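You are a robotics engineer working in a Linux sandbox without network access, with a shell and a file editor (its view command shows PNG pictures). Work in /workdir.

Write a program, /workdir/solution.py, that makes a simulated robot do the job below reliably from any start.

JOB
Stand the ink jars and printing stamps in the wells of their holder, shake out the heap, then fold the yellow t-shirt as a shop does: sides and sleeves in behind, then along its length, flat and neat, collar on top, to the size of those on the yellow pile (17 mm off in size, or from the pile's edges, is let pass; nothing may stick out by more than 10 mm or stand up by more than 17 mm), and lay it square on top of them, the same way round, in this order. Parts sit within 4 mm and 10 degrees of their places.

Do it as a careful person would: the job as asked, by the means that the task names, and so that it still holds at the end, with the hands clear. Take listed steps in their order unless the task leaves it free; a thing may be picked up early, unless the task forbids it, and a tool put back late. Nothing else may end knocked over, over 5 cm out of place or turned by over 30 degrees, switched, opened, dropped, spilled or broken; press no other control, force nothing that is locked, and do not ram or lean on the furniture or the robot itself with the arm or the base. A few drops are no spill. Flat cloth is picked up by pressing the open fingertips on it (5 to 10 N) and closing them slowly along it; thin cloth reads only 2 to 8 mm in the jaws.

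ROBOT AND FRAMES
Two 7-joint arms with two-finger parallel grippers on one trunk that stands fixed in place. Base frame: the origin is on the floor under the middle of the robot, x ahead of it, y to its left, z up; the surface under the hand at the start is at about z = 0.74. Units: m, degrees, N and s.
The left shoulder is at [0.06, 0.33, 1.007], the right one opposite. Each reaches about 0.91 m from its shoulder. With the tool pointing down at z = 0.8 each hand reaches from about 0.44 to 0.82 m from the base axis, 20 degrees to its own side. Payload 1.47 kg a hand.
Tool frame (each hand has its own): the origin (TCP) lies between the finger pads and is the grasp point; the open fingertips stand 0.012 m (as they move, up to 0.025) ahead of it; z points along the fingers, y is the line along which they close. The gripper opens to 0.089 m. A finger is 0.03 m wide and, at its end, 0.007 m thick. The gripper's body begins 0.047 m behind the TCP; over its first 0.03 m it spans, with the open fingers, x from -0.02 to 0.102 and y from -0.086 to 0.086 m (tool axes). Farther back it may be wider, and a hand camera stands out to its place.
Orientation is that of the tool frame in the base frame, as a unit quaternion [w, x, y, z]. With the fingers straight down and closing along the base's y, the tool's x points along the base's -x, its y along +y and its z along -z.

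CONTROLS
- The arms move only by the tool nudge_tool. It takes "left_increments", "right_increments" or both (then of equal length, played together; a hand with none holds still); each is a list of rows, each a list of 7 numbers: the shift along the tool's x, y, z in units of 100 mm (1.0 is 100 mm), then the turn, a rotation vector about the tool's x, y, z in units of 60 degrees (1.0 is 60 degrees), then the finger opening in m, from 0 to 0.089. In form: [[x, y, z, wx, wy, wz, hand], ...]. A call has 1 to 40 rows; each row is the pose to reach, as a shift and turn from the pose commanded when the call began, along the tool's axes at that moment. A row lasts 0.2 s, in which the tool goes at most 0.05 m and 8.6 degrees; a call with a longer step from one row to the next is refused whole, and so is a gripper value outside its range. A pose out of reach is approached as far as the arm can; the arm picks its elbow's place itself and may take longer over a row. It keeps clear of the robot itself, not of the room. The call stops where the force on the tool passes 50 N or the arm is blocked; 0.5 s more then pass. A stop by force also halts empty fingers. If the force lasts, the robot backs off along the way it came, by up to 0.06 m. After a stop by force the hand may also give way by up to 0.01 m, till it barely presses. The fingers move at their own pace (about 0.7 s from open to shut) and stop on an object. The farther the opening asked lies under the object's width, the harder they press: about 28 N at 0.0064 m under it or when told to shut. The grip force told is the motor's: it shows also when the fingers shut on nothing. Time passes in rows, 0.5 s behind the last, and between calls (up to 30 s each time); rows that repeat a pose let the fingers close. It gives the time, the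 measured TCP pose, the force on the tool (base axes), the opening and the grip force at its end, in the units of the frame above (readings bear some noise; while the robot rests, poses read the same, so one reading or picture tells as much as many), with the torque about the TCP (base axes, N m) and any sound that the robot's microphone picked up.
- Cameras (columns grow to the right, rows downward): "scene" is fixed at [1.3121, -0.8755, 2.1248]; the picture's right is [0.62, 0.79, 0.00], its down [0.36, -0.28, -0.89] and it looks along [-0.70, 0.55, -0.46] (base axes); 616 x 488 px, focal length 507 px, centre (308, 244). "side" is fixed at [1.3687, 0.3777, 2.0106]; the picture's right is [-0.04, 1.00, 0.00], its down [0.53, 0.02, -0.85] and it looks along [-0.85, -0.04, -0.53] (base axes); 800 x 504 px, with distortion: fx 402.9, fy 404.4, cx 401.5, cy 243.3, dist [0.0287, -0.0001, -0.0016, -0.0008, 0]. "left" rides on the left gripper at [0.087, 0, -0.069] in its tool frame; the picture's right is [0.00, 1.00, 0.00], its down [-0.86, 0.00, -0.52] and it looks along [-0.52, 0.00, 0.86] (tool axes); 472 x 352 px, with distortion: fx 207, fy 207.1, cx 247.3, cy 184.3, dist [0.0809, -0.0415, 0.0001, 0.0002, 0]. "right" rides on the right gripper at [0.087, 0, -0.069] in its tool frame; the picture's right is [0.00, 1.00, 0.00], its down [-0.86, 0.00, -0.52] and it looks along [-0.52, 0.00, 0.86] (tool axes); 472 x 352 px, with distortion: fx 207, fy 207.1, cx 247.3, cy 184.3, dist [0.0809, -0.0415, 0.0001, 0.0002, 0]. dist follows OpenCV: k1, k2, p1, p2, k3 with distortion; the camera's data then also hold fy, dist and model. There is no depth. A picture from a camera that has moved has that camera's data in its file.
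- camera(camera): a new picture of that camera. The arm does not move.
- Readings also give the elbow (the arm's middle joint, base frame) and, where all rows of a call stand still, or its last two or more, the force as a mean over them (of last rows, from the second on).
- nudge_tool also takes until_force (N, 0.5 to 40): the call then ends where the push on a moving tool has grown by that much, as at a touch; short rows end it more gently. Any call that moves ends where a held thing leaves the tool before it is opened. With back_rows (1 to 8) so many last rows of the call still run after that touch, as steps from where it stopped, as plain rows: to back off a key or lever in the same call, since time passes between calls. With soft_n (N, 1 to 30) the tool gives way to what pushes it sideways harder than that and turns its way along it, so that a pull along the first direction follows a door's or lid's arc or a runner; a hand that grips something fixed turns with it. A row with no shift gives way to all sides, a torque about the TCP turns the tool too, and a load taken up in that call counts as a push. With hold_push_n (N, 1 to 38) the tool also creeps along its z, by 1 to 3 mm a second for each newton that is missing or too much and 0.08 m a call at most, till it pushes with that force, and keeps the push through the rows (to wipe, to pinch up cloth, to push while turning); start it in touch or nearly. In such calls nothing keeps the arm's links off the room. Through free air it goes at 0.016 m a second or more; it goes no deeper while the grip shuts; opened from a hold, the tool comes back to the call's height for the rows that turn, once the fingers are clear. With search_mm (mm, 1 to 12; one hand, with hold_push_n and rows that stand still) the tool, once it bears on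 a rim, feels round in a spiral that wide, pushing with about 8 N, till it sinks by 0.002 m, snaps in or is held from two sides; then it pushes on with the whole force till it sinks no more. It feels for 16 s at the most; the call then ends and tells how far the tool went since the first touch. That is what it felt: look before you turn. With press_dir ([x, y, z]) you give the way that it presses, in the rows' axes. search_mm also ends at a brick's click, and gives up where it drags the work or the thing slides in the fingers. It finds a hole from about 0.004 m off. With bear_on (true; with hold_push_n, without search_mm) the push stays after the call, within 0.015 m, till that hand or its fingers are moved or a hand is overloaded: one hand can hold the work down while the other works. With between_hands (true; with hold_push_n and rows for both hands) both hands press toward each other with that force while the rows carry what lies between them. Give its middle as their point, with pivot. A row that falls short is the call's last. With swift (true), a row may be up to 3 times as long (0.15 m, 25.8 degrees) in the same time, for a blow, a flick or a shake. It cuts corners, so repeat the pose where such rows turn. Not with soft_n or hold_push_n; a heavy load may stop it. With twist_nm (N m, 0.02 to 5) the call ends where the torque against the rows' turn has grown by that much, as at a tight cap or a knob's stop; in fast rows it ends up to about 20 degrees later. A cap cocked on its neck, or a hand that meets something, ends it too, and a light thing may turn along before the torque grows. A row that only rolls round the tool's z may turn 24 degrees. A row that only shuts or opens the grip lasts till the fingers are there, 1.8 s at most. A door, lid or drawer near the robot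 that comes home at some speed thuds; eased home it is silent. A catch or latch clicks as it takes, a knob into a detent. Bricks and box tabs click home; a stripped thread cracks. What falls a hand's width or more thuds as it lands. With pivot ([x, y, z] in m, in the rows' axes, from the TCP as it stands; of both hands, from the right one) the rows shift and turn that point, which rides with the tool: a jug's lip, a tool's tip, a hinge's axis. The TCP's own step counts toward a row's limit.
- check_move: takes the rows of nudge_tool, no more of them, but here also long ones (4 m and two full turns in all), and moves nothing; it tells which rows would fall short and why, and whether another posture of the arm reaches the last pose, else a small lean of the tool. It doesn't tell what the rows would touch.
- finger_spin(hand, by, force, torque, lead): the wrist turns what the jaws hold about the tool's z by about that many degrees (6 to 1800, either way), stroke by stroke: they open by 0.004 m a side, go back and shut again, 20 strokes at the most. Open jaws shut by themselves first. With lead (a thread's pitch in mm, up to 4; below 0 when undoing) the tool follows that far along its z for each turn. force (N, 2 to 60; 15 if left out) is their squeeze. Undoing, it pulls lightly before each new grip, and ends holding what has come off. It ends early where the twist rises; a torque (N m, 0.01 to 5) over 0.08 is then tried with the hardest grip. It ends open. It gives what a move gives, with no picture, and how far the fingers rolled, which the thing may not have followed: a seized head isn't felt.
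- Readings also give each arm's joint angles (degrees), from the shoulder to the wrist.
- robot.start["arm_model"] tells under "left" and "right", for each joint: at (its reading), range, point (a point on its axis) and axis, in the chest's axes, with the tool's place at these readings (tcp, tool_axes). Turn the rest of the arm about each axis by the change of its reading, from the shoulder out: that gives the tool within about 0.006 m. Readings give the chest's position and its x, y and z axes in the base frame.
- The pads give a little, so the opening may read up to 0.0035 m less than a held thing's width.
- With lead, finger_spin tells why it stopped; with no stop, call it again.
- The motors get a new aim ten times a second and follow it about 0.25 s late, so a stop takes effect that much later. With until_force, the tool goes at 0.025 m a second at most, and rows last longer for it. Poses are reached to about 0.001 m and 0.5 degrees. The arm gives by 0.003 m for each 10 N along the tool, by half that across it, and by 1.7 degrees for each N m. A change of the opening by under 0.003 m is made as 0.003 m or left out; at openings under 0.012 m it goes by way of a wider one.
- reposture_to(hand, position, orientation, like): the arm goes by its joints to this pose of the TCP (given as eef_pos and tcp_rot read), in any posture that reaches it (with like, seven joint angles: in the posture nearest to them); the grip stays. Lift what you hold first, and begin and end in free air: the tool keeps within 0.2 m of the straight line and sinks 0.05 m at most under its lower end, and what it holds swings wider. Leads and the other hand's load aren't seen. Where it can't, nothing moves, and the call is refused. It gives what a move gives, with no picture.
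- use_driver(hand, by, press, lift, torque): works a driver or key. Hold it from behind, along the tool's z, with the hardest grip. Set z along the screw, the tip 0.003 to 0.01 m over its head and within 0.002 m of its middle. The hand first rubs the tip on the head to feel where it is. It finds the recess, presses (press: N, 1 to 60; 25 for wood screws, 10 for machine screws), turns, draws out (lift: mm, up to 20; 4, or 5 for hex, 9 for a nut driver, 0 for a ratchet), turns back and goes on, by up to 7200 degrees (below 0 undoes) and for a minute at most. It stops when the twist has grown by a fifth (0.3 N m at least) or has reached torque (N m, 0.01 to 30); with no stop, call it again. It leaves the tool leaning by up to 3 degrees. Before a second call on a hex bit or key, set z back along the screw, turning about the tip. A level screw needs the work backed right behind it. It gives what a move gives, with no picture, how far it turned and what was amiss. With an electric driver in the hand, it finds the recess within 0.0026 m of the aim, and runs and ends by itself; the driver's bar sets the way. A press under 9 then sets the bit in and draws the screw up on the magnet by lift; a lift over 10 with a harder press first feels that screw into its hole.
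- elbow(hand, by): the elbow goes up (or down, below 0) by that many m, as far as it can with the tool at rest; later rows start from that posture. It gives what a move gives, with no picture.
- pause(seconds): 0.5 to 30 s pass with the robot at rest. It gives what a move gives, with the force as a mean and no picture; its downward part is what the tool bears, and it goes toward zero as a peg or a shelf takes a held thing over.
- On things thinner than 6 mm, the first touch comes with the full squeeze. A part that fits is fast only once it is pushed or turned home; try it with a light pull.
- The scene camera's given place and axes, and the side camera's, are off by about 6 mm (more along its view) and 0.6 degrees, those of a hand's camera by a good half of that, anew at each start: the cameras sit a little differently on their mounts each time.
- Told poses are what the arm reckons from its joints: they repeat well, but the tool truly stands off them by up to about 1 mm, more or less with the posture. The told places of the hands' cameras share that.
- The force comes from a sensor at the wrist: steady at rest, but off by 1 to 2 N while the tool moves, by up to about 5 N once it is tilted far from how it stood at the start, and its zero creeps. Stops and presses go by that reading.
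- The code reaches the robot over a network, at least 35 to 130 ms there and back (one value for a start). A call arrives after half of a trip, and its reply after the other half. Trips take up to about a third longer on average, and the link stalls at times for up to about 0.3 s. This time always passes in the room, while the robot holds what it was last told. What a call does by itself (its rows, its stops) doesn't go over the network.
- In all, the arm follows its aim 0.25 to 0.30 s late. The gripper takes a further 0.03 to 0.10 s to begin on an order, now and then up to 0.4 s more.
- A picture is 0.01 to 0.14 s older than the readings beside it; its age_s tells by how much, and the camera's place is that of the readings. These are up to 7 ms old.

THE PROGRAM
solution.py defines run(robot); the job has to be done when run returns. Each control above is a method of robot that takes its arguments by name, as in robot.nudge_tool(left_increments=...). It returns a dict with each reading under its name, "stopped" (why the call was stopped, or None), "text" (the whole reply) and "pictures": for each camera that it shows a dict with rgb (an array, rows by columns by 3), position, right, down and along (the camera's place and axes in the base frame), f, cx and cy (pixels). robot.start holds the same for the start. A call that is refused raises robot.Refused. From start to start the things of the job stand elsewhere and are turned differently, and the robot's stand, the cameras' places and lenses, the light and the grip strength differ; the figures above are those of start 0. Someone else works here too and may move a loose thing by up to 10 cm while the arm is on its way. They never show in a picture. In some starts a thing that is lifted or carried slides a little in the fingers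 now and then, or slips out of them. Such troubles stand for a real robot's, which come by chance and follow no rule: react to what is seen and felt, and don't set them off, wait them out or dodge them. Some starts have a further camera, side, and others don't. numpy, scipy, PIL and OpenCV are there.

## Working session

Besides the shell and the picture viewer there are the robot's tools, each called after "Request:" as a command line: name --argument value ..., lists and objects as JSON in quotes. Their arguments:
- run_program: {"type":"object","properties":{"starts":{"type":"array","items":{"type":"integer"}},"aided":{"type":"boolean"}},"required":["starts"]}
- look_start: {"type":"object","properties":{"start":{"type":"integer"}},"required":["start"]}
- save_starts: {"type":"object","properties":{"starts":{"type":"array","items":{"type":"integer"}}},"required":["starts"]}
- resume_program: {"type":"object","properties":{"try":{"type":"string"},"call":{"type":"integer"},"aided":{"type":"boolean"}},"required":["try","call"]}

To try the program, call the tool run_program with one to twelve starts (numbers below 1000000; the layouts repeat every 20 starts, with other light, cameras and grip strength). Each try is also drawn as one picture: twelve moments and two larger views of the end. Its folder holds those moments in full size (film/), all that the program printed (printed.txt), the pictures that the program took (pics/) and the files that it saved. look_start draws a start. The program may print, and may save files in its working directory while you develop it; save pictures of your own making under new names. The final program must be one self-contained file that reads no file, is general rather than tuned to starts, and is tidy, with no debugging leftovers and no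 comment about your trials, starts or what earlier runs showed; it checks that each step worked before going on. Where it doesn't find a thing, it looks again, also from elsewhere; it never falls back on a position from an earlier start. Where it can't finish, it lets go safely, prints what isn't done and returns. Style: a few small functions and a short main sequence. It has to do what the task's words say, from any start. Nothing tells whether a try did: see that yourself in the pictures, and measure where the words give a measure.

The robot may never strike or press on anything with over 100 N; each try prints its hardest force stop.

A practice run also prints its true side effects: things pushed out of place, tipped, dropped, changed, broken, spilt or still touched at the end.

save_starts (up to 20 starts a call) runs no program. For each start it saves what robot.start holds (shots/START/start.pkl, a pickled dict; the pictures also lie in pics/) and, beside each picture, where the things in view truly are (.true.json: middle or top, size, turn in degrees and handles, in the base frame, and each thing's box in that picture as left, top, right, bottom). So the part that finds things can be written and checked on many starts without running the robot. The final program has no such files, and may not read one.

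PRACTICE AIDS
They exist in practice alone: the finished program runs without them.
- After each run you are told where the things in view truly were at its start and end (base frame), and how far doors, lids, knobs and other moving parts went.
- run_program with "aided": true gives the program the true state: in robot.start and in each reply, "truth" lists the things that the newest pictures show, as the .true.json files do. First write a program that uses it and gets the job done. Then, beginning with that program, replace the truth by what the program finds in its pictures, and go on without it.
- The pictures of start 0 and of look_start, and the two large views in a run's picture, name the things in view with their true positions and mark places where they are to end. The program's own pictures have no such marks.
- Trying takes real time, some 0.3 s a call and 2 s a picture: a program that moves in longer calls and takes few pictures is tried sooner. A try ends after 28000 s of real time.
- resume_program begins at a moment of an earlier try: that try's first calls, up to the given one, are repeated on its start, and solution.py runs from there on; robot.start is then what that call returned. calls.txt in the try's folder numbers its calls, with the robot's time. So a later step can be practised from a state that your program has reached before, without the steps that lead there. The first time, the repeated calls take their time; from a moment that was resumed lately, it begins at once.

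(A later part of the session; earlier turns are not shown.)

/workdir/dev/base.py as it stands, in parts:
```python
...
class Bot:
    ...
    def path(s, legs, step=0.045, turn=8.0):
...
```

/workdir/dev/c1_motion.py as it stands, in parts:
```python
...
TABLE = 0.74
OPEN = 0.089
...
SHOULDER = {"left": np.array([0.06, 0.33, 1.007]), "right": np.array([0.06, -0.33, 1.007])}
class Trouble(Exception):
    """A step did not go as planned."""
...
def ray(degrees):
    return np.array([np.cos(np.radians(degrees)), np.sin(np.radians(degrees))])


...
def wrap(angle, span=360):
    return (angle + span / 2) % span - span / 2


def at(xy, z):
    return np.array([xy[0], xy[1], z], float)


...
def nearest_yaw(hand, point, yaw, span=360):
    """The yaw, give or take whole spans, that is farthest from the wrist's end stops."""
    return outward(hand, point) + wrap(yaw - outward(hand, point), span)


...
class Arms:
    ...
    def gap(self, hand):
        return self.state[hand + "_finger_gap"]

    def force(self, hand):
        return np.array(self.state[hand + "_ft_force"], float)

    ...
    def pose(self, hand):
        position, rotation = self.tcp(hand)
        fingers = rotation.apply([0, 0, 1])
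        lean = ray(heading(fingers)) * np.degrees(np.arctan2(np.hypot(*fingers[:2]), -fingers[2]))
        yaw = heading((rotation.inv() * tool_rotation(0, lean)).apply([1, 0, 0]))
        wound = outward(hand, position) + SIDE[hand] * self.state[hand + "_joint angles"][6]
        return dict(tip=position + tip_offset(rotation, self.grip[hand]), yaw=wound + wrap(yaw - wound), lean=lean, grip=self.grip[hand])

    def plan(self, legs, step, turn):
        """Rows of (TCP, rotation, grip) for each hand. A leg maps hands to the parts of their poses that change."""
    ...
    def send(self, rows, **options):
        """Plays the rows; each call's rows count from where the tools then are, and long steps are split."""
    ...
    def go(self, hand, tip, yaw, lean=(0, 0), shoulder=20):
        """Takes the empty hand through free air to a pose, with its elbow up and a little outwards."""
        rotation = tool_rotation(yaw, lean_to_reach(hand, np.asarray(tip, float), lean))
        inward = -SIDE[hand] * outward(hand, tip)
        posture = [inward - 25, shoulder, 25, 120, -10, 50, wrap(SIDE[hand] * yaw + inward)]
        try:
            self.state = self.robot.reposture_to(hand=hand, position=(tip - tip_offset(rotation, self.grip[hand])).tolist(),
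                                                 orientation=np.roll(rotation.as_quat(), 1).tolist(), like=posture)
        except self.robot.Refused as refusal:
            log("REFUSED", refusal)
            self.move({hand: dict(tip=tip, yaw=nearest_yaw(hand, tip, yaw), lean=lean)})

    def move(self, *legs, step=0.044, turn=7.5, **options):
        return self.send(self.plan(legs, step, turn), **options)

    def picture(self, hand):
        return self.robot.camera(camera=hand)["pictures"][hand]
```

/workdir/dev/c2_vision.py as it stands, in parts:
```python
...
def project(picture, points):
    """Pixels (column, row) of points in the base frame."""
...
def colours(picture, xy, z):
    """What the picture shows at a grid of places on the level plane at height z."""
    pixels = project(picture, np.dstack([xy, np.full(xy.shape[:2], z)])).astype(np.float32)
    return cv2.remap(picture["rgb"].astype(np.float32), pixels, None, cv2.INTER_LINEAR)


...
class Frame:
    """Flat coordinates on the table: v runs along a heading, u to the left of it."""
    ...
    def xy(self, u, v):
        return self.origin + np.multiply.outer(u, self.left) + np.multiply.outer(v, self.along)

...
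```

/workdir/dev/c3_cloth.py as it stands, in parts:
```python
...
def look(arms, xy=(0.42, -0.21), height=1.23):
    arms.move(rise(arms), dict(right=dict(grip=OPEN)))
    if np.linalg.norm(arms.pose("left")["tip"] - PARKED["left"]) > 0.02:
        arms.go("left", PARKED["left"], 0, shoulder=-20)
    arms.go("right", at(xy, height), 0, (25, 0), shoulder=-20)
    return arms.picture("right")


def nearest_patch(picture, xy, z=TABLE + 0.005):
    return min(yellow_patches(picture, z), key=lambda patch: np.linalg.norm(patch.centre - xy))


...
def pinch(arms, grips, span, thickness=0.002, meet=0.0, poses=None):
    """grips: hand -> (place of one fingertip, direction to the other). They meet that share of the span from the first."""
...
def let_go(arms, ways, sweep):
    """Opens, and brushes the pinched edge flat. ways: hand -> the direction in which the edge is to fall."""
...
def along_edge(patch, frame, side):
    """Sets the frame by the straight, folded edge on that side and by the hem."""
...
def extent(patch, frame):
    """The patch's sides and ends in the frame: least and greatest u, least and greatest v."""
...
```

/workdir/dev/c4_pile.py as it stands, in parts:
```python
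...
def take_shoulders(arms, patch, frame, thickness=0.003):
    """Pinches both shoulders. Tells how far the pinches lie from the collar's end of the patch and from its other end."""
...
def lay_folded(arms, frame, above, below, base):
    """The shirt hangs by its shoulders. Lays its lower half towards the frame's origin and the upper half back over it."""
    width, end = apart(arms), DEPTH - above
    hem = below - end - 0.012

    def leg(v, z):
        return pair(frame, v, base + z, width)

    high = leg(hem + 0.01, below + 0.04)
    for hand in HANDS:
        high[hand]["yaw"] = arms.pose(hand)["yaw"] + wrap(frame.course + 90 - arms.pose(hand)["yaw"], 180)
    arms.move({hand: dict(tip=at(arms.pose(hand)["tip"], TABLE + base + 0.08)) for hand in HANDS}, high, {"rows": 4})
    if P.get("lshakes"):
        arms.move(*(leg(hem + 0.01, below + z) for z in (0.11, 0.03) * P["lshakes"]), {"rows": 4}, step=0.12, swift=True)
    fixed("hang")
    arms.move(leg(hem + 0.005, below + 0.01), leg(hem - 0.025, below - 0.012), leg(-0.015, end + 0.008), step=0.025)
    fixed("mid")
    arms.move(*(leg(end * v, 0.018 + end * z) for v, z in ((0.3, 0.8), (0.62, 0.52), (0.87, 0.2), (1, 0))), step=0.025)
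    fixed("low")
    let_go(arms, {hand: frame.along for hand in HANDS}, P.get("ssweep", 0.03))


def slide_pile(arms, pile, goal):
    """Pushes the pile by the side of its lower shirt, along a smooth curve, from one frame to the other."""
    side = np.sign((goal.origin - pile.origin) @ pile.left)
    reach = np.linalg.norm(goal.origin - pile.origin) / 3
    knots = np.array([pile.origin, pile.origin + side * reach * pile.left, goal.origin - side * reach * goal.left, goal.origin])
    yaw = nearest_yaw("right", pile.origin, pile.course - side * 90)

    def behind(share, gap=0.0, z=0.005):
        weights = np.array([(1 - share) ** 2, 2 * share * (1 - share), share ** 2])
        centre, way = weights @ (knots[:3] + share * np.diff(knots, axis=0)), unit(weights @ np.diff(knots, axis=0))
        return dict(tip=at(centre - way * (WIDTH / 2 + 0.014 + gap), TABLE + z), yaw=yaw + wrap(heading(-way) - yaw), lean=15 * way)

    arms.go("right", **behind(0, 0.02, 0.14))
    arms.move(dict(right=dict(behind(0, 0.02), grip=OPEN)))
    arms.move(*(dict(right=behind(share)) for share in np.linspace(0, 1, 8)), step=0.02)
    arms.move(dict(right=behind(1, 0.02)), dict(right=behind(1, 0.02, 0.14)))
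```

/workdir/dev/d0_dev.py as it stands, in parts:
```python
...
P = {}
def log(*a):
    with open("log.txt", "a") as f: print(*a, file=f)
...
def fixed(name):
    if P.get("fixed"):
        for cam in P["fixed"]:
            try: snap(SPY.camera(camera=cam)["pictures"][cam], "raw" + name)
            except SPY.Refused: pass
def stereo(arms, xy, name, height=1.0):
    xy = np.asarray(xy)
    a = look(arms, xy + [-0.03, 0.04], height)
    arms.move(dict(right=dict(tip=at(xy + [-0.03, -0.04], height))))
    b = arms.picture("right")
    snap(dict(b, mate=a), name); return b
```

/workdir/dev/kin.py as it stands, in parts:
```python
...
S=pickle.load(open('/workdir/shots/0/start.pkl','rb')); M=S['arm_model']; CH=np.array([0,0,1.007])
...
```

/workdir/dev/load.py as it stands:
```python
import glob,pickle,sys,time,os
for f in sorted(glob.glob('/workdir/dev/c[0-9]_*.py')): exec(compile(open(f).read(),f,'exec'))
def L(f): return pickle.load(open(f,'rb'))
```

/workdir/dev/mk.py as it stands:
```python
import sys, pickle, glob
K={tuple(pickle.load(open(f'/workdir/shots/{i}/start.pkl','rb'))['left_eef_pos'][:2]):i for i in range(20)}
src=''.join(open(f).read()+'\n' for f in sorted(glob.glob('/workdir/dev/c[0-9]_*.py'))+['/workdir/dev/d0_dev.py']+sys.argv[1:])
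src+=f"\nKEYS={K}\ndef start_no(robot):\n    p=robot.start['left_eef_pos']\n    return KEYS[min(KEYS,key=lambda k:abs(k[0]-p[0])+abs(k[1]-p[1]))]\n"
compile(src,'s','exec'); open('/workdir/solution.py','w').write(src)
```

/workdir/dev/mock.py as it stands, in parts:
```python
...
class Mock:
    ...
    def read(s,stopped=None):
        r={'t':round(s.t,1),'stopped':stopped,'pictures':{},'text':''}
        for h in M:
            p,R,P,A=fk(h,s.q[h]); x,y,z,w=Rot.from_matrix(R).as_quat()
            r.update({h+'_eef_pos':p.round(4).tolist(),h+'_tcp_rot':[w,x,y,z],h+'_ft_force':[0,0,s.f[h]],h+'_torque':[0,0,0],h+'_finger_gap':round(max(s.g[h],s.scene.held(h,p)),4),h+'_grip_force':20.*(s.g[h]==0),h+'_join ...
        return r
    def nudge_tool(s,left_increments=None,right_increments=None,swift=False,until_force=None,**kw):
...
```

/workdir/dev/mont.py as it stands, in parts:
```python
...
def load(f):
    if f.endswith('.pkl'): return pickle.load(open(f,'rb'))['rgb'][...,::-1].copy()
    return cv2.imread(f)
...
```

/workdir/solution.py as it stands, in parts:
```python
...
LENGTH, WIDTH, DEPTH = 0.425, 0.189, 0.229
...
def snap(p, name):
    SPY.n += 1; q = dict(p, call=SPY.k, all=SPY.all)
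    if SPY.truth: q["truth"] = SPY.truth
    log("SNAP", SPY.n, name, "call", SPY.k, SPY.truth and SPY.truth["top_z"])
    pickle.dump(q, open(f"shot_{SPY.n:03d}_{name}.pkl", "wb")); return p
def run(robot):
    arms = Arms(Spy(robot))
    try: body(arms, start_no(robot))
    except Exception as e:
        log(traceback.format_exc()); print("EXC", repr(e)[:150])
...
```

View /workdir/v/a.png

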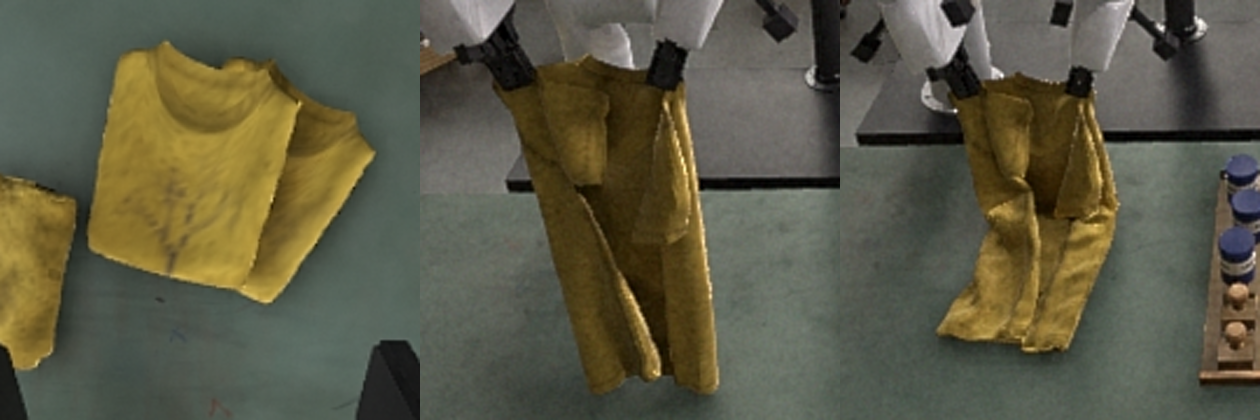

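```bash
cd /workdir; sed -i 's/hem = below - end - 0.012/hem = below - end - P.get("allow", 0.045)/' dev/c4_pile.py
cat > dev/e7.py <<'E'
def carry(arms, patch, frame, pile, end, bite, thick=0.012):
    u0, u1, v0, v1 = extent(patch, frame); log("packet", np.round([u0, u1, v0, v1], 3))
    v = v1 - bite if end > 0 else v0 + bite
    span = bite - 0.01 if end > 0 else bite + 0.014
    place, out = frame.xy((u0 + u1) / 2, v), frame.along * end
    pinch(arms, {"right": (place, out)}, span, 0.004)
    r = v1 - v0 - bite
    goal = Frame(pile["centre"][:2], pile["yaw"] + 90); top = 0.782; way = goal.along * end
    R = lambda xy, z, **k: {"right": dict(tip=at(xy, z), **k)}
    arms.move(R(place - out * r * 0.25, TABLE + r * 0.6), R(place - out * r * 0.8, TABLE + r + 0.01), R(place - out * r * 0.8, top + r + 0.05), step=0.03)
    fixed("hang")
    edge = goal.origin - way * ((v1 - v0) / 2 - 0.005)
    arms.move(R(edge, top + r + 0.05, yaw=arms.pose("right")["yaw"] + wrap(goal.course - frame.course)), {"rows": 3})
    arms.move(*(R(edge + way * r * s, top + 0.012 + r * z) for s, z in ((0.02, 1), (0.35, 0.78), (0.72, 0.42), (1, 0))), step=0.02)
    let_go(arms, {"right": way}, 0.025)

def body(arms, n):
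    frame = Frame((0.635, -0.203), 171.4)
    patch = nearest_patch(look(arms, (0.4, -0.19), 1.14), (0.45, -0.2), TABLE + 0.008)
    frame = along_edge(patch, frame, -1 if frame.left[1] > 0 else 1)
    above, below = take_shoulders(arms, patch, frame); log("above, below", above, below)
    goal = Frame((0.33, -0.15), 0)
    lay_folded(arms, goal, above, below, 0)
    patch = nearest_patch(stereo(arms, goal.xy(0, 0.11), "L"), (0.45, -0.2), TABLE + 0.015)
    P["fixed"] = ["scene"]
    pile = dict(centre=[0.621, -0.659], yaw=-109)
    carry(arms, patch, goal, pile, -1, 0.04)
    stereo(arms, pile["centre"], "P", 1.04)
E
python3 dev/mk.py dev/e7.py
```

```text
(no output)
```

Request:
resume_program --try "009_start9" --call 65 --aided true

```text
start 9: the program ran to its end; ended at 205 s after 37 calls; force stops 0; side effects: none; picture: runs/011_start9/film.png
truly, at the start (base frame, m): fabric ink jar middle [0.315, 0.128, 0.775], turned -90.0 degrees; fabric ink jar middle [0.383, 0.14, 0.775], turned -90.0 degrees; fabric ink jar middle [0.451, 0.128, 0.775], turned -90.0 degrees; printing stamp middle [0.516, 0.133, 0.767], turned -90.0 degrees; printing stamp middle [0.572, 0.133, 0.767], turned -90.0 degrees; yellow t-shirt middle [0.317, -0.151, 0.772], its own corners (two of the hem, then the upper outer ends) [[0.396, -0.147, 0.741], [0.324, -0.156, 0.741], [0.268, -0.053, 0.741], [0.372, -0.228, 0.741]], the middle of its top edge [0.233, -0.129, 0.745], 21% lying open; ink holder middle [0.44, 0.246, 0.757], turned -90.0 degrees; ink board middle [0.44, 0.188, 0.748], turned -90.0 degrees
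truly, at the end (base frame, m): fabric ink jar middle [0.315, 0.128, 0.775], turned -90.0 degrees; fabric ink jar middle [0.383, 0.14, 0.775], turned -90.0 degrees; fabric ink jar middle [0.451, 0.128, 0.775], turned -90.0 degrees; printing stamp middle [0.516, 0.133, 0.767], turned -90.0 degrees; printing stamp middle [0.572, 0.133, 0.767], turned -90.0 degrees; yellow t-shirt middle [0.629, -0.662, 0.799], its own corners (two of the hem, then the upper outer ends) [[0.726, -0.659, 0.796], [0.706, -0.692, 0.789], [0.692, -0.765, 0.758], [0.609, -0.591, 0.796]], the middle of its top edge [0.708, -0.697, 0.787], 26% lying open; ink holder middle [0.44, 0.246, 0.757], turned -90.0 degrees; folded yellow t-shirt middle [0.621, -0.659, 0.771], turned -109.0 degrees; ink board middle [0.44, 0.188, 0.748], turned -90.0 degrees; folded yellow t-shirt middle [0.619, -0.654, 0.75], turned -111.0 degrees
```

```bash
cd /workdir; grep -v '^  \[' runs/011_start9/log.txt | cut -c1-300; H=0.17 python3 dev/sheet.py v/a.png 300 1600 runs/011_start9/shot*.pkl; grep -c . runs/011_start9/calls.txt
```

```text
above, below 0.051260183357046574 0.3824659542915945
SNAP 1 L call 21 0.792
packet [-0.082  0.113  0.002  0.2  ]
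SNAP 2 rawhang call 29 1.016
SNAP 3 P call 37 0.825
102
```

View /workdir/v/a.png

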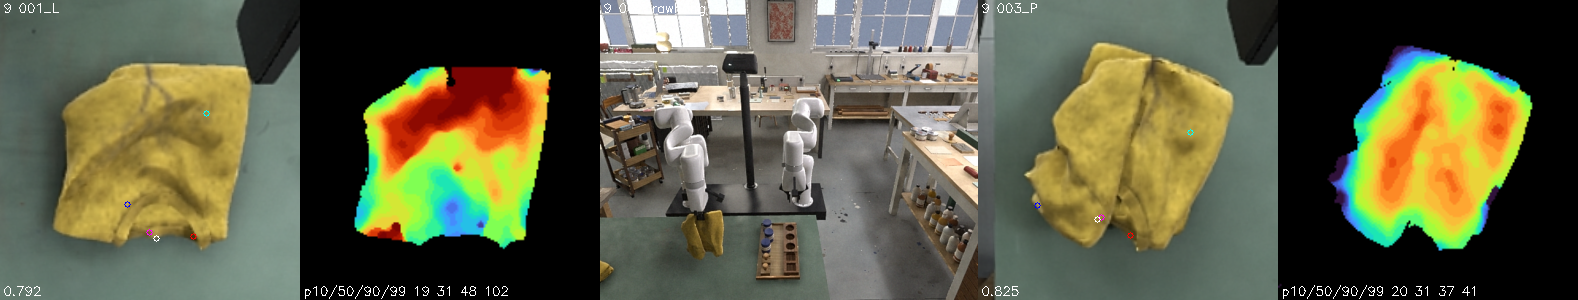

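```bash
cd /workdir
cat shots/0/pics/000_left.true.json | head -60; python3 - <<'E'
exec(open('/workdir/dev/load.py').read())
p=L('/workdir/runs/002_start0/shot_003_left.pkl'); print({k:v for k,v in p.items() if k!='rgb'})
T=[]
for z in (0.769,0.805):
    xy=np.array([0.25,0.06])+np.stack(np.meshgrid(np.arange(0,0.38,0.0007),np.arange(0,0.25,0.0007),indexing='ij'),-1)
    T.append(colours(p,xy,z).astype(np.uint8)[...,::-1])
raw=cv2.resize(p['rgb'][...,::-1],None,fx=T[0].shape[0]/352,fy=T[0].shape[0]/352)
cv2.imwrite('/workdir/v/a.png',np.hstack(T+[raw[:T[0].shape[0]]]))
E
```

```text
{"time_s": 0.0, "things": [{"name": "fabric ink jar", "centre": [0.315, 0.128, 0.775], "size": [0.045, 0.045, 0.06], "yaw": -90.0, "tilt": 0, "foot_top_z": [0.745, 0.805], "box": [46, 4, 111, 52]}, {"name": "fabric ink jar", "centre": [0.383, 0.14, 0.775], "size": [0.045, 0.045, 0.06], "yaw": -90.0, "tilt": 0, "foot_top_z": [0.745, 0.805], "box": [79, 69, 134, 108]}, {"name": "fabric ink jar", "centre": [0.451, 0.128, 0.775], "size": [0.045, 0.045, 0.06], "yaw": -90.0, "tilt": 0, "foot_top_z": [0.745, 0.805], "box": [89, 114, 138, 152]}, {"name": "printing stamp", "centre": [0.516, 0.133, 0.767], "size": [0.041, 0.041, 0.044], "yaw": -90.0, "tilt": 0, "foot_top_z": [0.745, 0.789], "box": [120, 151, 151, 176]}, {"name": "printing stamp", "centre": [0.572, 0.133, 0.767], "size": [0.041, 0.041, 0.044], "yaw": -90.0, "tilt": 0, "foot_top_z": [0.745, 0.789], "box": [128, 177, 158, 201]}, {"name": "yellow t-shirt", "centre": [0.323, -0.133, 0.772], "corners": [[0.37, -0.25, 0.748], [0.421, -0.177, 0.742], [0.252, -0.033, 0.744], [0.222, -0.082, 0.744]], "top_z": 0.851, "own_corners": [[0.244, -0.138, 0.741], [0.316, -0.129, 0.741], [0.372, -0.231, 0.741], [0.268, -0.056, 0.741]], "lies_open": 0.21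, "neck": [0.407, -0.155, 0.745], "box": [-58, -31, 28, 122]}, {"name": "ink holder", "centre": [0.44, 0.246, 0.757], "size": [0.066, 0.3, 0.024], "yaw": -90.0, "tilt": 0, "foot_top_z": [0.745, 0.769], "box": [143, 7, 216, 197]}, {"name": "ink board", "centre": [0.44, 0.188, 0.748], "size": [0.19, 0.34, 0.017], "yaw": -90.0, "tilt": 0, "foot_top_z": [0.74, 0.757], "box": [50, -11, 218, 204]}]}{'position': array([0.331 , 0.1905, 1.0791]), 'right': array([-4.e-04,  1.e+00, -2.e-04]), 'down': array([9.944e-01, 4.000e-04, 1.061e-01]), 'along': array([ 1.061e-01, -1.000e-04, -9.944e-01]), 'f': 207.0, 'cx': 247.3, 'cy': 184.3, 'fy': 207.1, 'dist': array([ 0.0809, -0.0415,  0.0001,  0.0002,  0.    ]), 'model': 'radial', 'age_s': 0.018}
```

View /workdir/v/a.png

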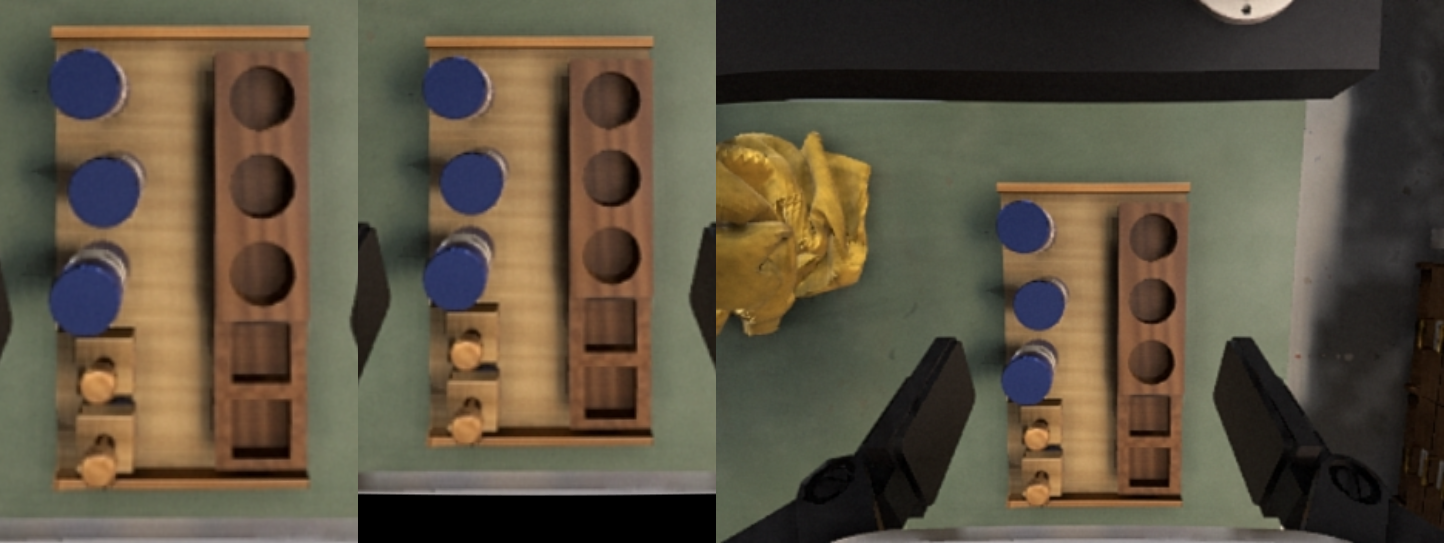

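View /workdir/start0/pics/000_left.png

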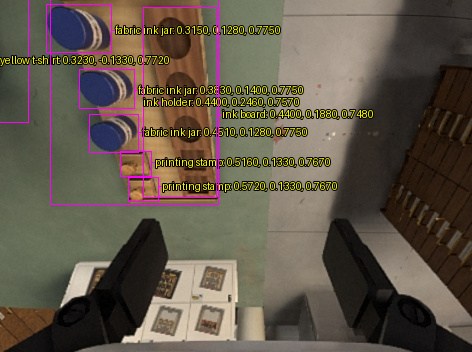

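```bash
cd /workdir; python3 - <<'E'
exec(open('/workdir/dev/load.py').read())
T=[]
for n in range(20):
    s=L(f'/workdir/shots/{n}/start.pkl')
    for h in ('left','right'):
        p=s['pictures'][h]; q=np.array([0.54,0.133,0.767]); px=project(p,q); d=np.linalg.norm(q-p['position'])
        if 40<px[0]<430 and 40<px[1]<310: T.append((d,n,h,cv2.resize(cv2.getRectSubPix(p['rgb'][...,::-1].copy(),(80,80),tuple(px)),(320,320),interpolation=cv2.INTER_CUBIC)))
T.sort(key=lambda t:t[0]); print([(round(t[0],2),t[1],t[2]) for t in T])
cv2.imwrite('/workdir/v/a.png',np.hstack([t[3] for t in T[:4]]))
E
cat dev/mock.py; cat dev/kin.py | head -50
```

```text
[(np.float64(0.36), 18, 'left'), (np.float64(0.37), 17, 'left'), (np.float64(0.37), 5, 'left'), (np.float64(0.4), 6, 'left'), (np.float64(0.41), 5, 'right'), (np.float64(0.41), 3, 'right'), (np.float64(0.41), 4, 'left'), (np.float64(0.42), 2, 'left'), (np.float64(0.42), 10, 'right'), (np.float64(0.43), 10, 'left'), (np.float64(0.43), 12, 'left'), (np.float64(0.43), 11, 'right'), (np.float64(0.43), 11, 'left'), (np.float64(0.44), 12, 'right'), (np.float64(0.45), 16, 'right'), (np.float64(0.46), 7, 'right'), (np.float64(0.46), 0, 'left'), (np.float64(0.46), 7, 'left'), (np.float64(0.46), 14, 'right'), (np.float64(0.46), 15, 'left'), (np.float64(0.46), 14, 'left'), (np.float64(0.47), 1, 'right'), (np.float64(0.48), 17, 'right'), (np.float64(0.49), 0, 'right'), (np.float64(0.49), 1, 'left'), (np.float64(0.49), 19, 'left'), (np.float64(0.49), 6, 'right'), (np.float64(0.49), 16, 'left'), (np.float64(0.5), 9, 'right'), (np.float64(0.5), 8, 'left'), (np.float64(0.5), 9, 'left'), (np.float64(0.51), 3, 'left'), (np.float64(0.51), 13, 'right'), (np.float64(0.51), 8, 'right'), (np.float64(0.51), 15, 'right'), (np.float64(0.51), 18, 'right'),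 (np.float64(0.52), 2, 'right'), (np.float64(0.52), 19, 'right'), (np.float64(0.53), 4, 'right')]
"""Kinematic stand-in for the robot: checks row limits, reach and arm clearance; pictures come from a callback."""
import sys, pickle, numpy as np, cv2
sys.path.insert(0,'/workdir/dev')
from kin import fk, M, Rot
import base
class Refused(Exception): pass
def ik(h,p,R,q0):
    q=np.array(q0,float); rg=np.array(M[h]['range'])
    for it in range(40):
        pp,RR,P,A=fk(h,q)
        e=np.r_[p-pp,0.3*Rot.from_matrix(R@RR.T).as_rotvec()]
        if np.linalg.norm(e)<3e-4 and it>2: break
        J=np.vstack([np.cross(A,pp-P).T,0.3*A.T]); Ji=J.T@np.linalg.inv(J@J.T+5e-4*np.eye(6))
        dq=Ji@e
        if it<3:
            nv=np.linalg.svd(J)[2][-1]; dq+=nv*(nv@np.radians([-0.15*q[0],0,-0.25*q[2],0,-0.1*q[4],0,0]))
        dq*=min(1,0.3/max(1e-9,np.abs(dq).max())); q=np.clip(q+np.degrees(dq),rg[:,0],rg[:,1])
    return q
def spheres(h,q,g):
    p,R,P,A=fk(h,q); S=[]
    for a,b,r in ((P[0]-[0,0,.25],P[0],.06),(P[0],P[3],.06),(P[3],P[4],.052),(P[4],P[6],.05),(P[6],p-R[:,2]*.1,.045)):
        S+=[(*(a+(b-a)*k),r) for k in np.linspace(0,1,8)]
    for v,r in (([.08,0,-.07],.028),([.04,0,-.07],.025),([0,g/2+.015,-.05],.022),([0,-g/2-.015,-.05],.022),([0,g/2,.005],.015),([0,-g/2,.005],.015)): S.append((*(p+R@v),r))
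    return np.array(S)
class Mock:
    Refused=Refused
    def __init__(s,n,scene):
        s.start=pickle.load(open(f'/workdir/shots/{n}/start.pkl','rb')); s.scene=scene; s.t=0; s.k=0
        s.q={h:np.array(s.start[h+'_joint angles']) for h in M}; s.g={h:.089 for h in M}; s.f={h:0 for h in M}
    def read(s,stopped=None):
        r={'t':round(s.t,1),'stopped':stopped,'pictures':{},'text':''}
        for h in M:
            p,R,P,A=fk(h,s.q[h]); x,y,z,w=Rot.from_matrix(R).as_quat()
            r.update({h+'_eef_pos':p.round(4).tolist(),h+'_tcp_rot':[w,x,y,z],h+'_ft_force':[0,0,s.f[h]],h+'_torque':[0,0,0],h+'_finger_gap':round(max(s.g[h],s.scene.held(h,p)),4),h+'_grip_force':20.*(s.g[h]==0),h+'_joint angles':s.q[h].round(1).tolist(),h+'_elbow':P[3].tolist()})
        return r
    def nudge_tool(s,left_increments=None,right_increments=None,swift=False,until_force=None,**kw):
        s.k+=1; I={h:np.array(v) for h,v in (('left',left_increments),('right',right_increments)) if v is not None}
        P0={h:fk(h,s.q[h])[:2] for h in I}; m=3 if swift else 1; clear=9; short=0; stop=None; s.f={h:0 for h in M}
        for h,v in I.items():
            assert 1<=len(v)<=40 and (v[:,6]>=0).all() and (v[:,6]<=0.089).all(), v[:,6]
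            d=np.linalg.norm(np.diff(np.vstack([np.zeros(3),v[:,:3]]),axis=0),axis=1).max()/10
            R=Rot.from_rotvec(np.vstack([np.zeros(3),v[:,3:6]])*60,degrees=True); a=np.degrees((R[:-1].inv()*R[1:]).magnitude()).max()
            if d>0.05*m or a>8.6*m: raise Refused(f'{h} step {d} {a}')
        for i in range(len(v)):
            for h,v in I.items():
                p=P0[h][0]+P0[h][1]@v[i,:3]/10; R=P0[h][1]@Rot.from_rotvec(v[i,3:6]*60,degrees=True).as_matrix()
                s.q[h]=ik(h,p,R,s.q[h]); s.g[h]=v[i,6]; pp,RR=fk(h,s.q[h])[:2]
                e=np.linalg.norm(pp-p)+0.1*Rot.from_matrix(R@RR.T).magnitude()
                if e>short: short=e; where=(h,p.round(2),s.q[h].round())
                s.f[h]=7*((pp+RR[:,2]*.025)[2]-.013*abs(RR[2,0])-(s.g[h]/2+.005)*abs(RR[2,1])<0.749)
                if until_force and (pp+RR[:,2]*.025)[2]-.013*abs(RR[2,0])-(s.g[h]/2+.005)*abs(RR[2,1])<0.744: stop='changed by '+h; s.f[h]=3
            A,B=(spheres(h,s.q[h],s.g[h]) for h in M)
            clear=min(clear,(np.linalg.norm(A[:,None,:3]-B[None,:,:3],axis=2)-A[:,None,3]-B[None,:,3]).min()); s.t+=.2
            if until_force and until_force<4 and len(I)==2 and i==max(0,len(v)-5): stop='changed by'
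            if stop: break
        s.t+=.6
        if short>0.004: print('  MOCK',s.k,'short',round(short,3),*where)
        if clear<0.02: print('  MOCK',s.k,'clearance',round(clear,3),{h:fk(h,s.q[h])[0].round(2).tolist() for h in M})
        return s.read(stop)
    def reposture_to(s,hand,position,orientation,like):
        s.k+=1; s.t+=3; R=Rot.from_quat(np.roll(orientation,-1)).as_matrix(); s.q[hand]=ik(hand,np.array(position),R,like); s.f[hand]=0
        e=np.linalg.norm(fk(hand,s.q[hand])[0]-position)
        if e>0.003: print('  MOCK',s.k,'reposture short',hand,np.round(position,2),s.q[hand].round())
        return s.read()
    def pause(s,seconds): s.k+=1; s.t+=seconds; return s.read()
    def camera(s,camera):
        s.k+=1; pic=dict(s.start['pictures'][camera])
        if camera in M:
            p,R=fk(camera,s.q[camera])[:2]
            pic.update(position=p+R@[.087,0,-.069],right=R@[0,1,0],down=R@[-.857,0,-.515],along=R@[-.515,0,.857])
        im=np.zeros_like(pic['rgb']); im[:]=(85,100,80); polys,truth=s.scene.show()
        for poly,col in polys: cv2.fillPoly(im,[(base.project(pic,poly)*16).astype(np.int32)],col,cv2.LINE_AA,4)
        pic['rgb']=im
        return {'stopped':None,'pictures':{camera:pic},'truth':truth}
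import pickle, numpy as np
from scipy.spatial.transform import Rotation as Rot
S=pickle.load(open('/workdir/shots/0/start.pkl','rb')); M=S['arm_model']; CH=np.array([0,0,1.007])
def rod(a,t):
    K=np.array([[0,-a[2],a[1]],[a[2],0,-a[0]],[-a[1],a[0],0]]); return np.eye(3)+np.sin(t)*K+(1-np.cos(t))*K@K
def fk(h,q):
    m=M[h]; R=np.eye(3); t=np.zeros(3); P=[];A=[]
    for i in range(7):
        a=np.array(m['axis'][i]); a=a/np.linalg.norm(a); p=np.array(m['point'][i])
        P.append(R@p+t+CH); A.append(R@a)
        Ri=rod(a,np.radians(q[i]-m['at'][i])); t=t+R@(p-Ri@p); R=R@Ri
    return R@np.array(m['tcp'])+t+CH, R@np.array(m['tool_axes']).T, np.array(P), np.array(A)
def ik(h,p,R,q0,n=60):
    q=np.array(q0,float); rg=np.array(M[h]['range']); R=R.as_matrix() if hasattr(R,'as_matrix') else R
    for _ in range(n):
        pp,RR,P,A=fk(h,q)
        e=np.r_[p-pp,0.3*Rot.from_matrix(R@RR.T).as_rotvec()]
        if np.linalg.norm(e)<3e-4: break
        J=np.vstack([np.cross(A,pp-P).T,0.3*A.T])
        dq=J.T@np.linalg.solve(J@J.T+1e-3*np.eye(6),e)
        dq*=min(1,0.3/np.abs(dq).max())
        q=np.clip(q+np.degrees(dq),rg[:,0],rg[:,1])
    return q,np.linalg.norm(e)
def down(yaw=0.0, pitch=0.0, roll=0.0):
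    return (Rot.from_euler("ZYX", [yaw, -pitch, roll], degrees=True) * Rot.from_quat([0, 1, 0, 0]))
def lean(R,az,t):
    return Rot.from_rotvec(np.radians(t)*np.array([np.sin(np.radians(az)),-np.cos(np.radians(az)),0]))*R
if __name__=='__main__':
    for h in M:
        p,R,P,A=fk(h,np.zeros(7)); print(h,p.round(3),R.round(2),P.round(3),A.round(2),sep='\n')
    print(fk('right',[163.2, -75.7, -22.2, 85.1, -65.0, 156.4, -175.3])[0])
    for t in (0,20,40,60,90):
        out=[]
        for z in (0.75,0.9,1.05,1.2,1.35):
            ok=[]; q=[0,10,0,80,0,70,0]
            for r in np.arange(0.3,0.95,0.01):
                q,e=ik('right',np.array([0.06+r,-0.33,z]),lean(down(-180),0,t),q)
                if e<1e-3: ok.append(r)
            out.append((z,round(min(ok),2),round(max(ok),2)) if ok else (z,None))
        print(t,[tuple(map(lambda v: float(v) if v else v,o)) for o in out])
```

View /workdir/v/a.png

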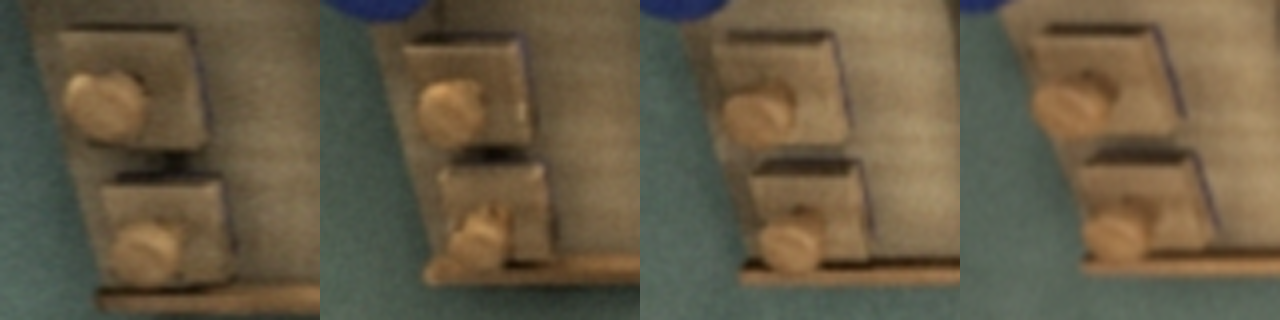

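```bash
cd /workdir; python3 - <<'E'
s=open('dev/c4_pile.py').read()
s=s[:s.index('def slide_pile')]+'''def arc(start, length, turn, drift=0):
    """The frames through which a thing goes that moves to its left along a circle."""
    frames = [start]
    for _ in range(10):
        frames.append(Frame(frames[-1].origin + ray(frames[-1].course + 90 + turn / 20 - drift) * length / 10, frames[-1].course + turn / 10))
    return frames


def slide_pile(arms, frames):
    """Pushes the pile through these frames, with both fingers low on its side."""
    side = np.sign((frames[1].origin - frames[0].origin) @ frames[0].left)
    offset = np.clip(P.get("offset", 0.03) * side * (frames[-1].course - frames[0].course) / 40, -0.03, 0.03)
    yaw = nearest_yaw("right", frames[0].origin, frames[0].course - side * 90)

    def behind(frame, gap=0.0, z=P.get("pz", 0.004)):
        return dict(tip=at(frame.xy(-side * (WIDTH / 2 + 0.014 + gap), offset), TABLE + z), yaw=yaw + frame.course - frames[0].course, lean=P.get("plean", 0) * side * frame.left)

    arms.go("right", **behind(frames[0], 0.02, 0.14))
    arms.move(dict(right=dict(behind(frames[0], 0.02, 0.02), grip=OPEN)), dict(right=dict(behind(frames[0], 0.02)), step=0.008))
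    for part in (frames[:1], frames[1:4], frames[4:8], frames[8:]):
        arms.move(*(dict(right=behind(frame)) for frame in part), step=0.02)
    arms.move(dict(right=behind(frames[-1], 0.02)), dict(right=behind(frames[-1], 0.02, 0.14)))


def way_in(pile):
    """The gentlest curve that brings the pile within the left hand's reach."""
    def cost(frames):
        end = frames[-1]
        far = np.linalg.norm(end.xy(0.072, 0.06) - SHOULDER["left"][:2])
        return 10 * max(far - 0.77, 0) + 20 * max(end.origin[1] + 0.36, 0) + np.linalg.norm(end.origin - pile.origin) + abs(end.course - pile.course) / 400

    return min((arc(pile, length, turn, P.get("drift", 0) * turn / 50) for length in np.arange(0.2, 0.46, 0.01) for turn in range(-20, 61, 4) if abs(turn) < 190 * length), key=cost)
'''
open('dev/c4_pile.py','w').write(s)
s=open('dev/c1_motion.py').read()
s=s.replace('''            log("REFUSED", refusal)
            self.move({hand: dict(tip=tip, yaw=nearest_yaw(hand, tip, yaw), lean=lean)})
''','''            raise Trouble(f"the {hand} arm found no way: {refusal}")
''')
open('dev/c1_motion.py','w').write(s)
E
cat > dev/e8.py <<'E'
def overview(arms, xy, yaw, height=0.9):
    arms.go("left", at(np.asarray(xy) - ray(yaw) * 0.045, height), yaw, 25 * ray(yaw), shoulder=0)
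    return arms.picture("left")

def seat(arms, xy, well, width, top, depth, yaw):
    H = lambda xy, z, **k: dict(left=dict(tip=at(xy, z), **k))
    arms.go("left", at(xy, 0.85), yaw)
    arms.move(H(xy, 0.82, grip=width + 0.026))
    if P.get("pic"): snap(arms.picture("left"), "rawpre")
    if arms.move(H(xy, top + 0.004), H(xy, top - depth), until_force=5): log("touch on way down")
    arms.move(dict(left=dict(grip=0)), {})
    log("gap", arms.gap("left"))
    z = arms.pose("left")["tip"][2]
    arms.move(H(xy, z + 0.029), H(well, z + 0.029), step=0.03)
    if P.get("pic"): snap(arms.picture("left"), "rawheld")
    hit = arms.move(H(well, z - 0.004), until_force=5)
    log("lower", hit, round(arms.pose("left")["tip"][2] - z, 4), arms.force("left"))
    if arms.pose("left")["tip"][2] - z > 0.016:
        arms.send(arms.plan([dict(left={}, rows=2)], 0.04, 7), hold_push_n=6, search_mm=6) if False else None
        r = arms.state = arms.robot.nudge_tool(left_increments=[[0] * 7] * 3, hold_push_n=8, search_mm=6)
        log("search", r["stopped"], round(arms.pose("left")["tip"][2] - z, 4), np.round(arms.pose("left")["tip"][:2] - well, 4), r["text"][:400] if P.get("pic") else "")
    arms.move(dict(left=dict(grip=width + 0.016), rows=3), H(arms.pose("left")["tip"], 0.85))

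def body(arms, n):
    k = n % 12
    P["pic"] = k % 4 == 0
    P["plean"], P["drift"], P["pz"] = (0, 5, 0)[k % 3], (0, 10)[k // 3 % 2], (0.004, 0.004, 0.008)[k % 3]
    log("variant", P)
    snap(overview(arms, (0.44, 0.2), -90), "rawo1")
    snap(overview(arms, (0.44, 0.2), 90), "rawo2")
    wells = [np.array([0.44 + d, 0.246]) for d in (-0.1157, -0.0536, 0.0082, 0.0658, 0.12)]
    items = sorted((x for x in arms.robot.all if x["name"] in ("fabric ink jar", "printing stamp")), key=lambda x: (x["name"], x["centre"][0]))
    for i, (x, well) in enumerate(zip(items, wells)):
        off = ray(70 * i + 30 * k) * (0, 0, 0.002, 0.004)[k // 3]
        if i < 3: seat(arms, x["centre"][:2], well + off, 0.045, 0.805, 0.022, 0)
        else: seat(arms, x["centre"][:2], well + off, 0.022, 0.789, 0.018, 0)
        if i in (1, 3): snap(overview(arms, (0.44, 0.2), 90), "rawo3")
    snap(overview(arms, (0.44, 0.2), 90), "rawo4")
    log("seated", [(x["centre"], x["yaw"], x["tilt"]) for x in arms.robot.all if x["name"] in ("fabric ink jar", "printing stamp")])
    def slabs():
        s = sorted((x for x in arms.robot.all if x["name"].startswith("folded")), key=lambda x: x["centre"][2])
        log("slabs", [(x["centre"][:2], x["yaw"] + 90) for x in s]); return Frame(s[0]["centre"][:2], s[0]["yaw"] + 90)
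    snap(look(arms, (0.5, -0.62), 1.1), "pile0"); home = slabs()
    snap(look(arms, home.origin - [0.05, 0], 0.98), "pile0")
    way = way_in(home); log("goal", way[-1].origin.round(3), way[-1].course)
    slide_pile(arms, way)
    snap(look(arms, way[-1].origin - [0.05, 0], 1.0), "near"); now = slabs()
    slide_pile(arms, [Frame(f.origin + (now.origin - way[-1].origin) * s, f.course + (now.course - way[-1].course) * s) for f, s in zip(way[::-1], np.linspace(1, 0, 11))])
    snap(look(arms, home.origin - [0.05, 0], 1.0), "pile0"); slabs()
E
python3 dev/mk.py dev/e8.py; cat > dev/m4.py <<'E'
import sys,os; sys.path[:0]=['/workdir/dev','/workdir']
from mock import *
import solution as S
os.makedirs('/tmp/m',exist_ok=True); os.chdir('/tmp/m')
PILES=[((.594,-.614),-121),((.643,-.699),-106),((.657,-.69),-72),((.449,-.675),-108),((.556,-.661),-58),((.593,-.759),-91)]
class Sc:
    def held(s,h,p): return .004
    def show(s):
        f=sys._getframe()
        while f.f_code.co_name!='body': f=f.f_back
        v=f.f_locals; c,y=PILES[n%6]
        if 'way' in v: c,y=v['way'][-1].origin,v['way'][-1].course-90
        return [],[{'name':'folded','centre':[*c,.771],'yaw':y}]+[{'name':'fabric ink jar' if x<.5 else 'printing stamp','centre':[x,.13,.77],'yaw':0,'tilt':0} for x in (.315,.383,.451,.516,.572)]
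for n in map(int,sys.argv[1:]):
    print('start',n); open('log.txt','w'); m=Mock(n,Sc()); S.run(m); print(m.t); os.system('grep -A8 -e goal -e Trace log.txt | grep -v "^  \[" | grep -v -e SNAP -e slabs')
E
python3 dev/m4.py 0 1 2 3 4 5 2>&1 | tail -40
```

```text
/workdir/dev/m4.py:15: SyntaxWarning: invalid escape sequence '\['
  print('start',n); open('log.txt','w'); m=Mock(n,Sc()); S.run(m); print(m.t); os.system('grep -A8 -e goal -e Trace log.txt | grep -v "^  \[" | grep -v -e SNAP -e slabs')
goal [ 0.625 -0.363] 17.000000000000004
goal [ 0.56  -0.365] 44.0
goal [ 0.515 -0.371] 29.999999999999993
goal [ 0.466 -0.404] 30.000000000000004
goal [ 0.414 -0.443] 35.999999999999986
goal [ 0.513 -0.387] 42.99999999999999
start 0
  MOCK 56 clearance 0.005 {'left': [0.44, 0.14, 0.93], 'right': [0.39, -0.05, 1.08]}
109.20000000000026
start 1
  MOCK 46 clearance 0.006 {'left': [0.44, 0.14, 0.93], 'right': [0.39, -0.05, 1.07]}
113.00000000000031
start 2
108.40000000000025
start 3
109.20000000000026
start 4
109.00000000000026
start 5
  MOCK 46 clearance 0.018 {'left': [0.44, 0.14, 0.93], 'right': [0.46, -0.07, 1.01]}
112.2000000000003
```

```bash
cd /workdir; sed -i 's/20 \* max(end.origin\[1\] + 0.36, 0)/20 * max(0.29 - np.linalg.norm(end.origin - [0.32, -0.13]), 0)/' dev/c4_pile.py
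sed -i 's/^    log("variant", P)/    log("variant", P); arms.go("right", PARKED["right"], 0, shoulder=-20)/' dev/e8.py; python3 dev/mk.py dev/e8.py;python3 -W ignore dev/m4.py 0 1 2 3 4 5 2>&1 | tail -40
```

```text
goal [ 0.6   -0.289] 29.0
goal [ 0.557 -0.356] 44.0
goal [ 0.515 -0.371] 29.999999999999993
goal [ 0.466 -0.404] 30.000000000000004
goal [ 0.414 -0.443] 35.999999999999986
goal [ 0.532 -0.359] 30.999999999999996
start 0
112.00000000000026
start 1
116.00000000000031
start 2
111.40000000000025
start 3
112.20000000000026
start 4
112.00000000000026
start 5
115.2000000000003
```

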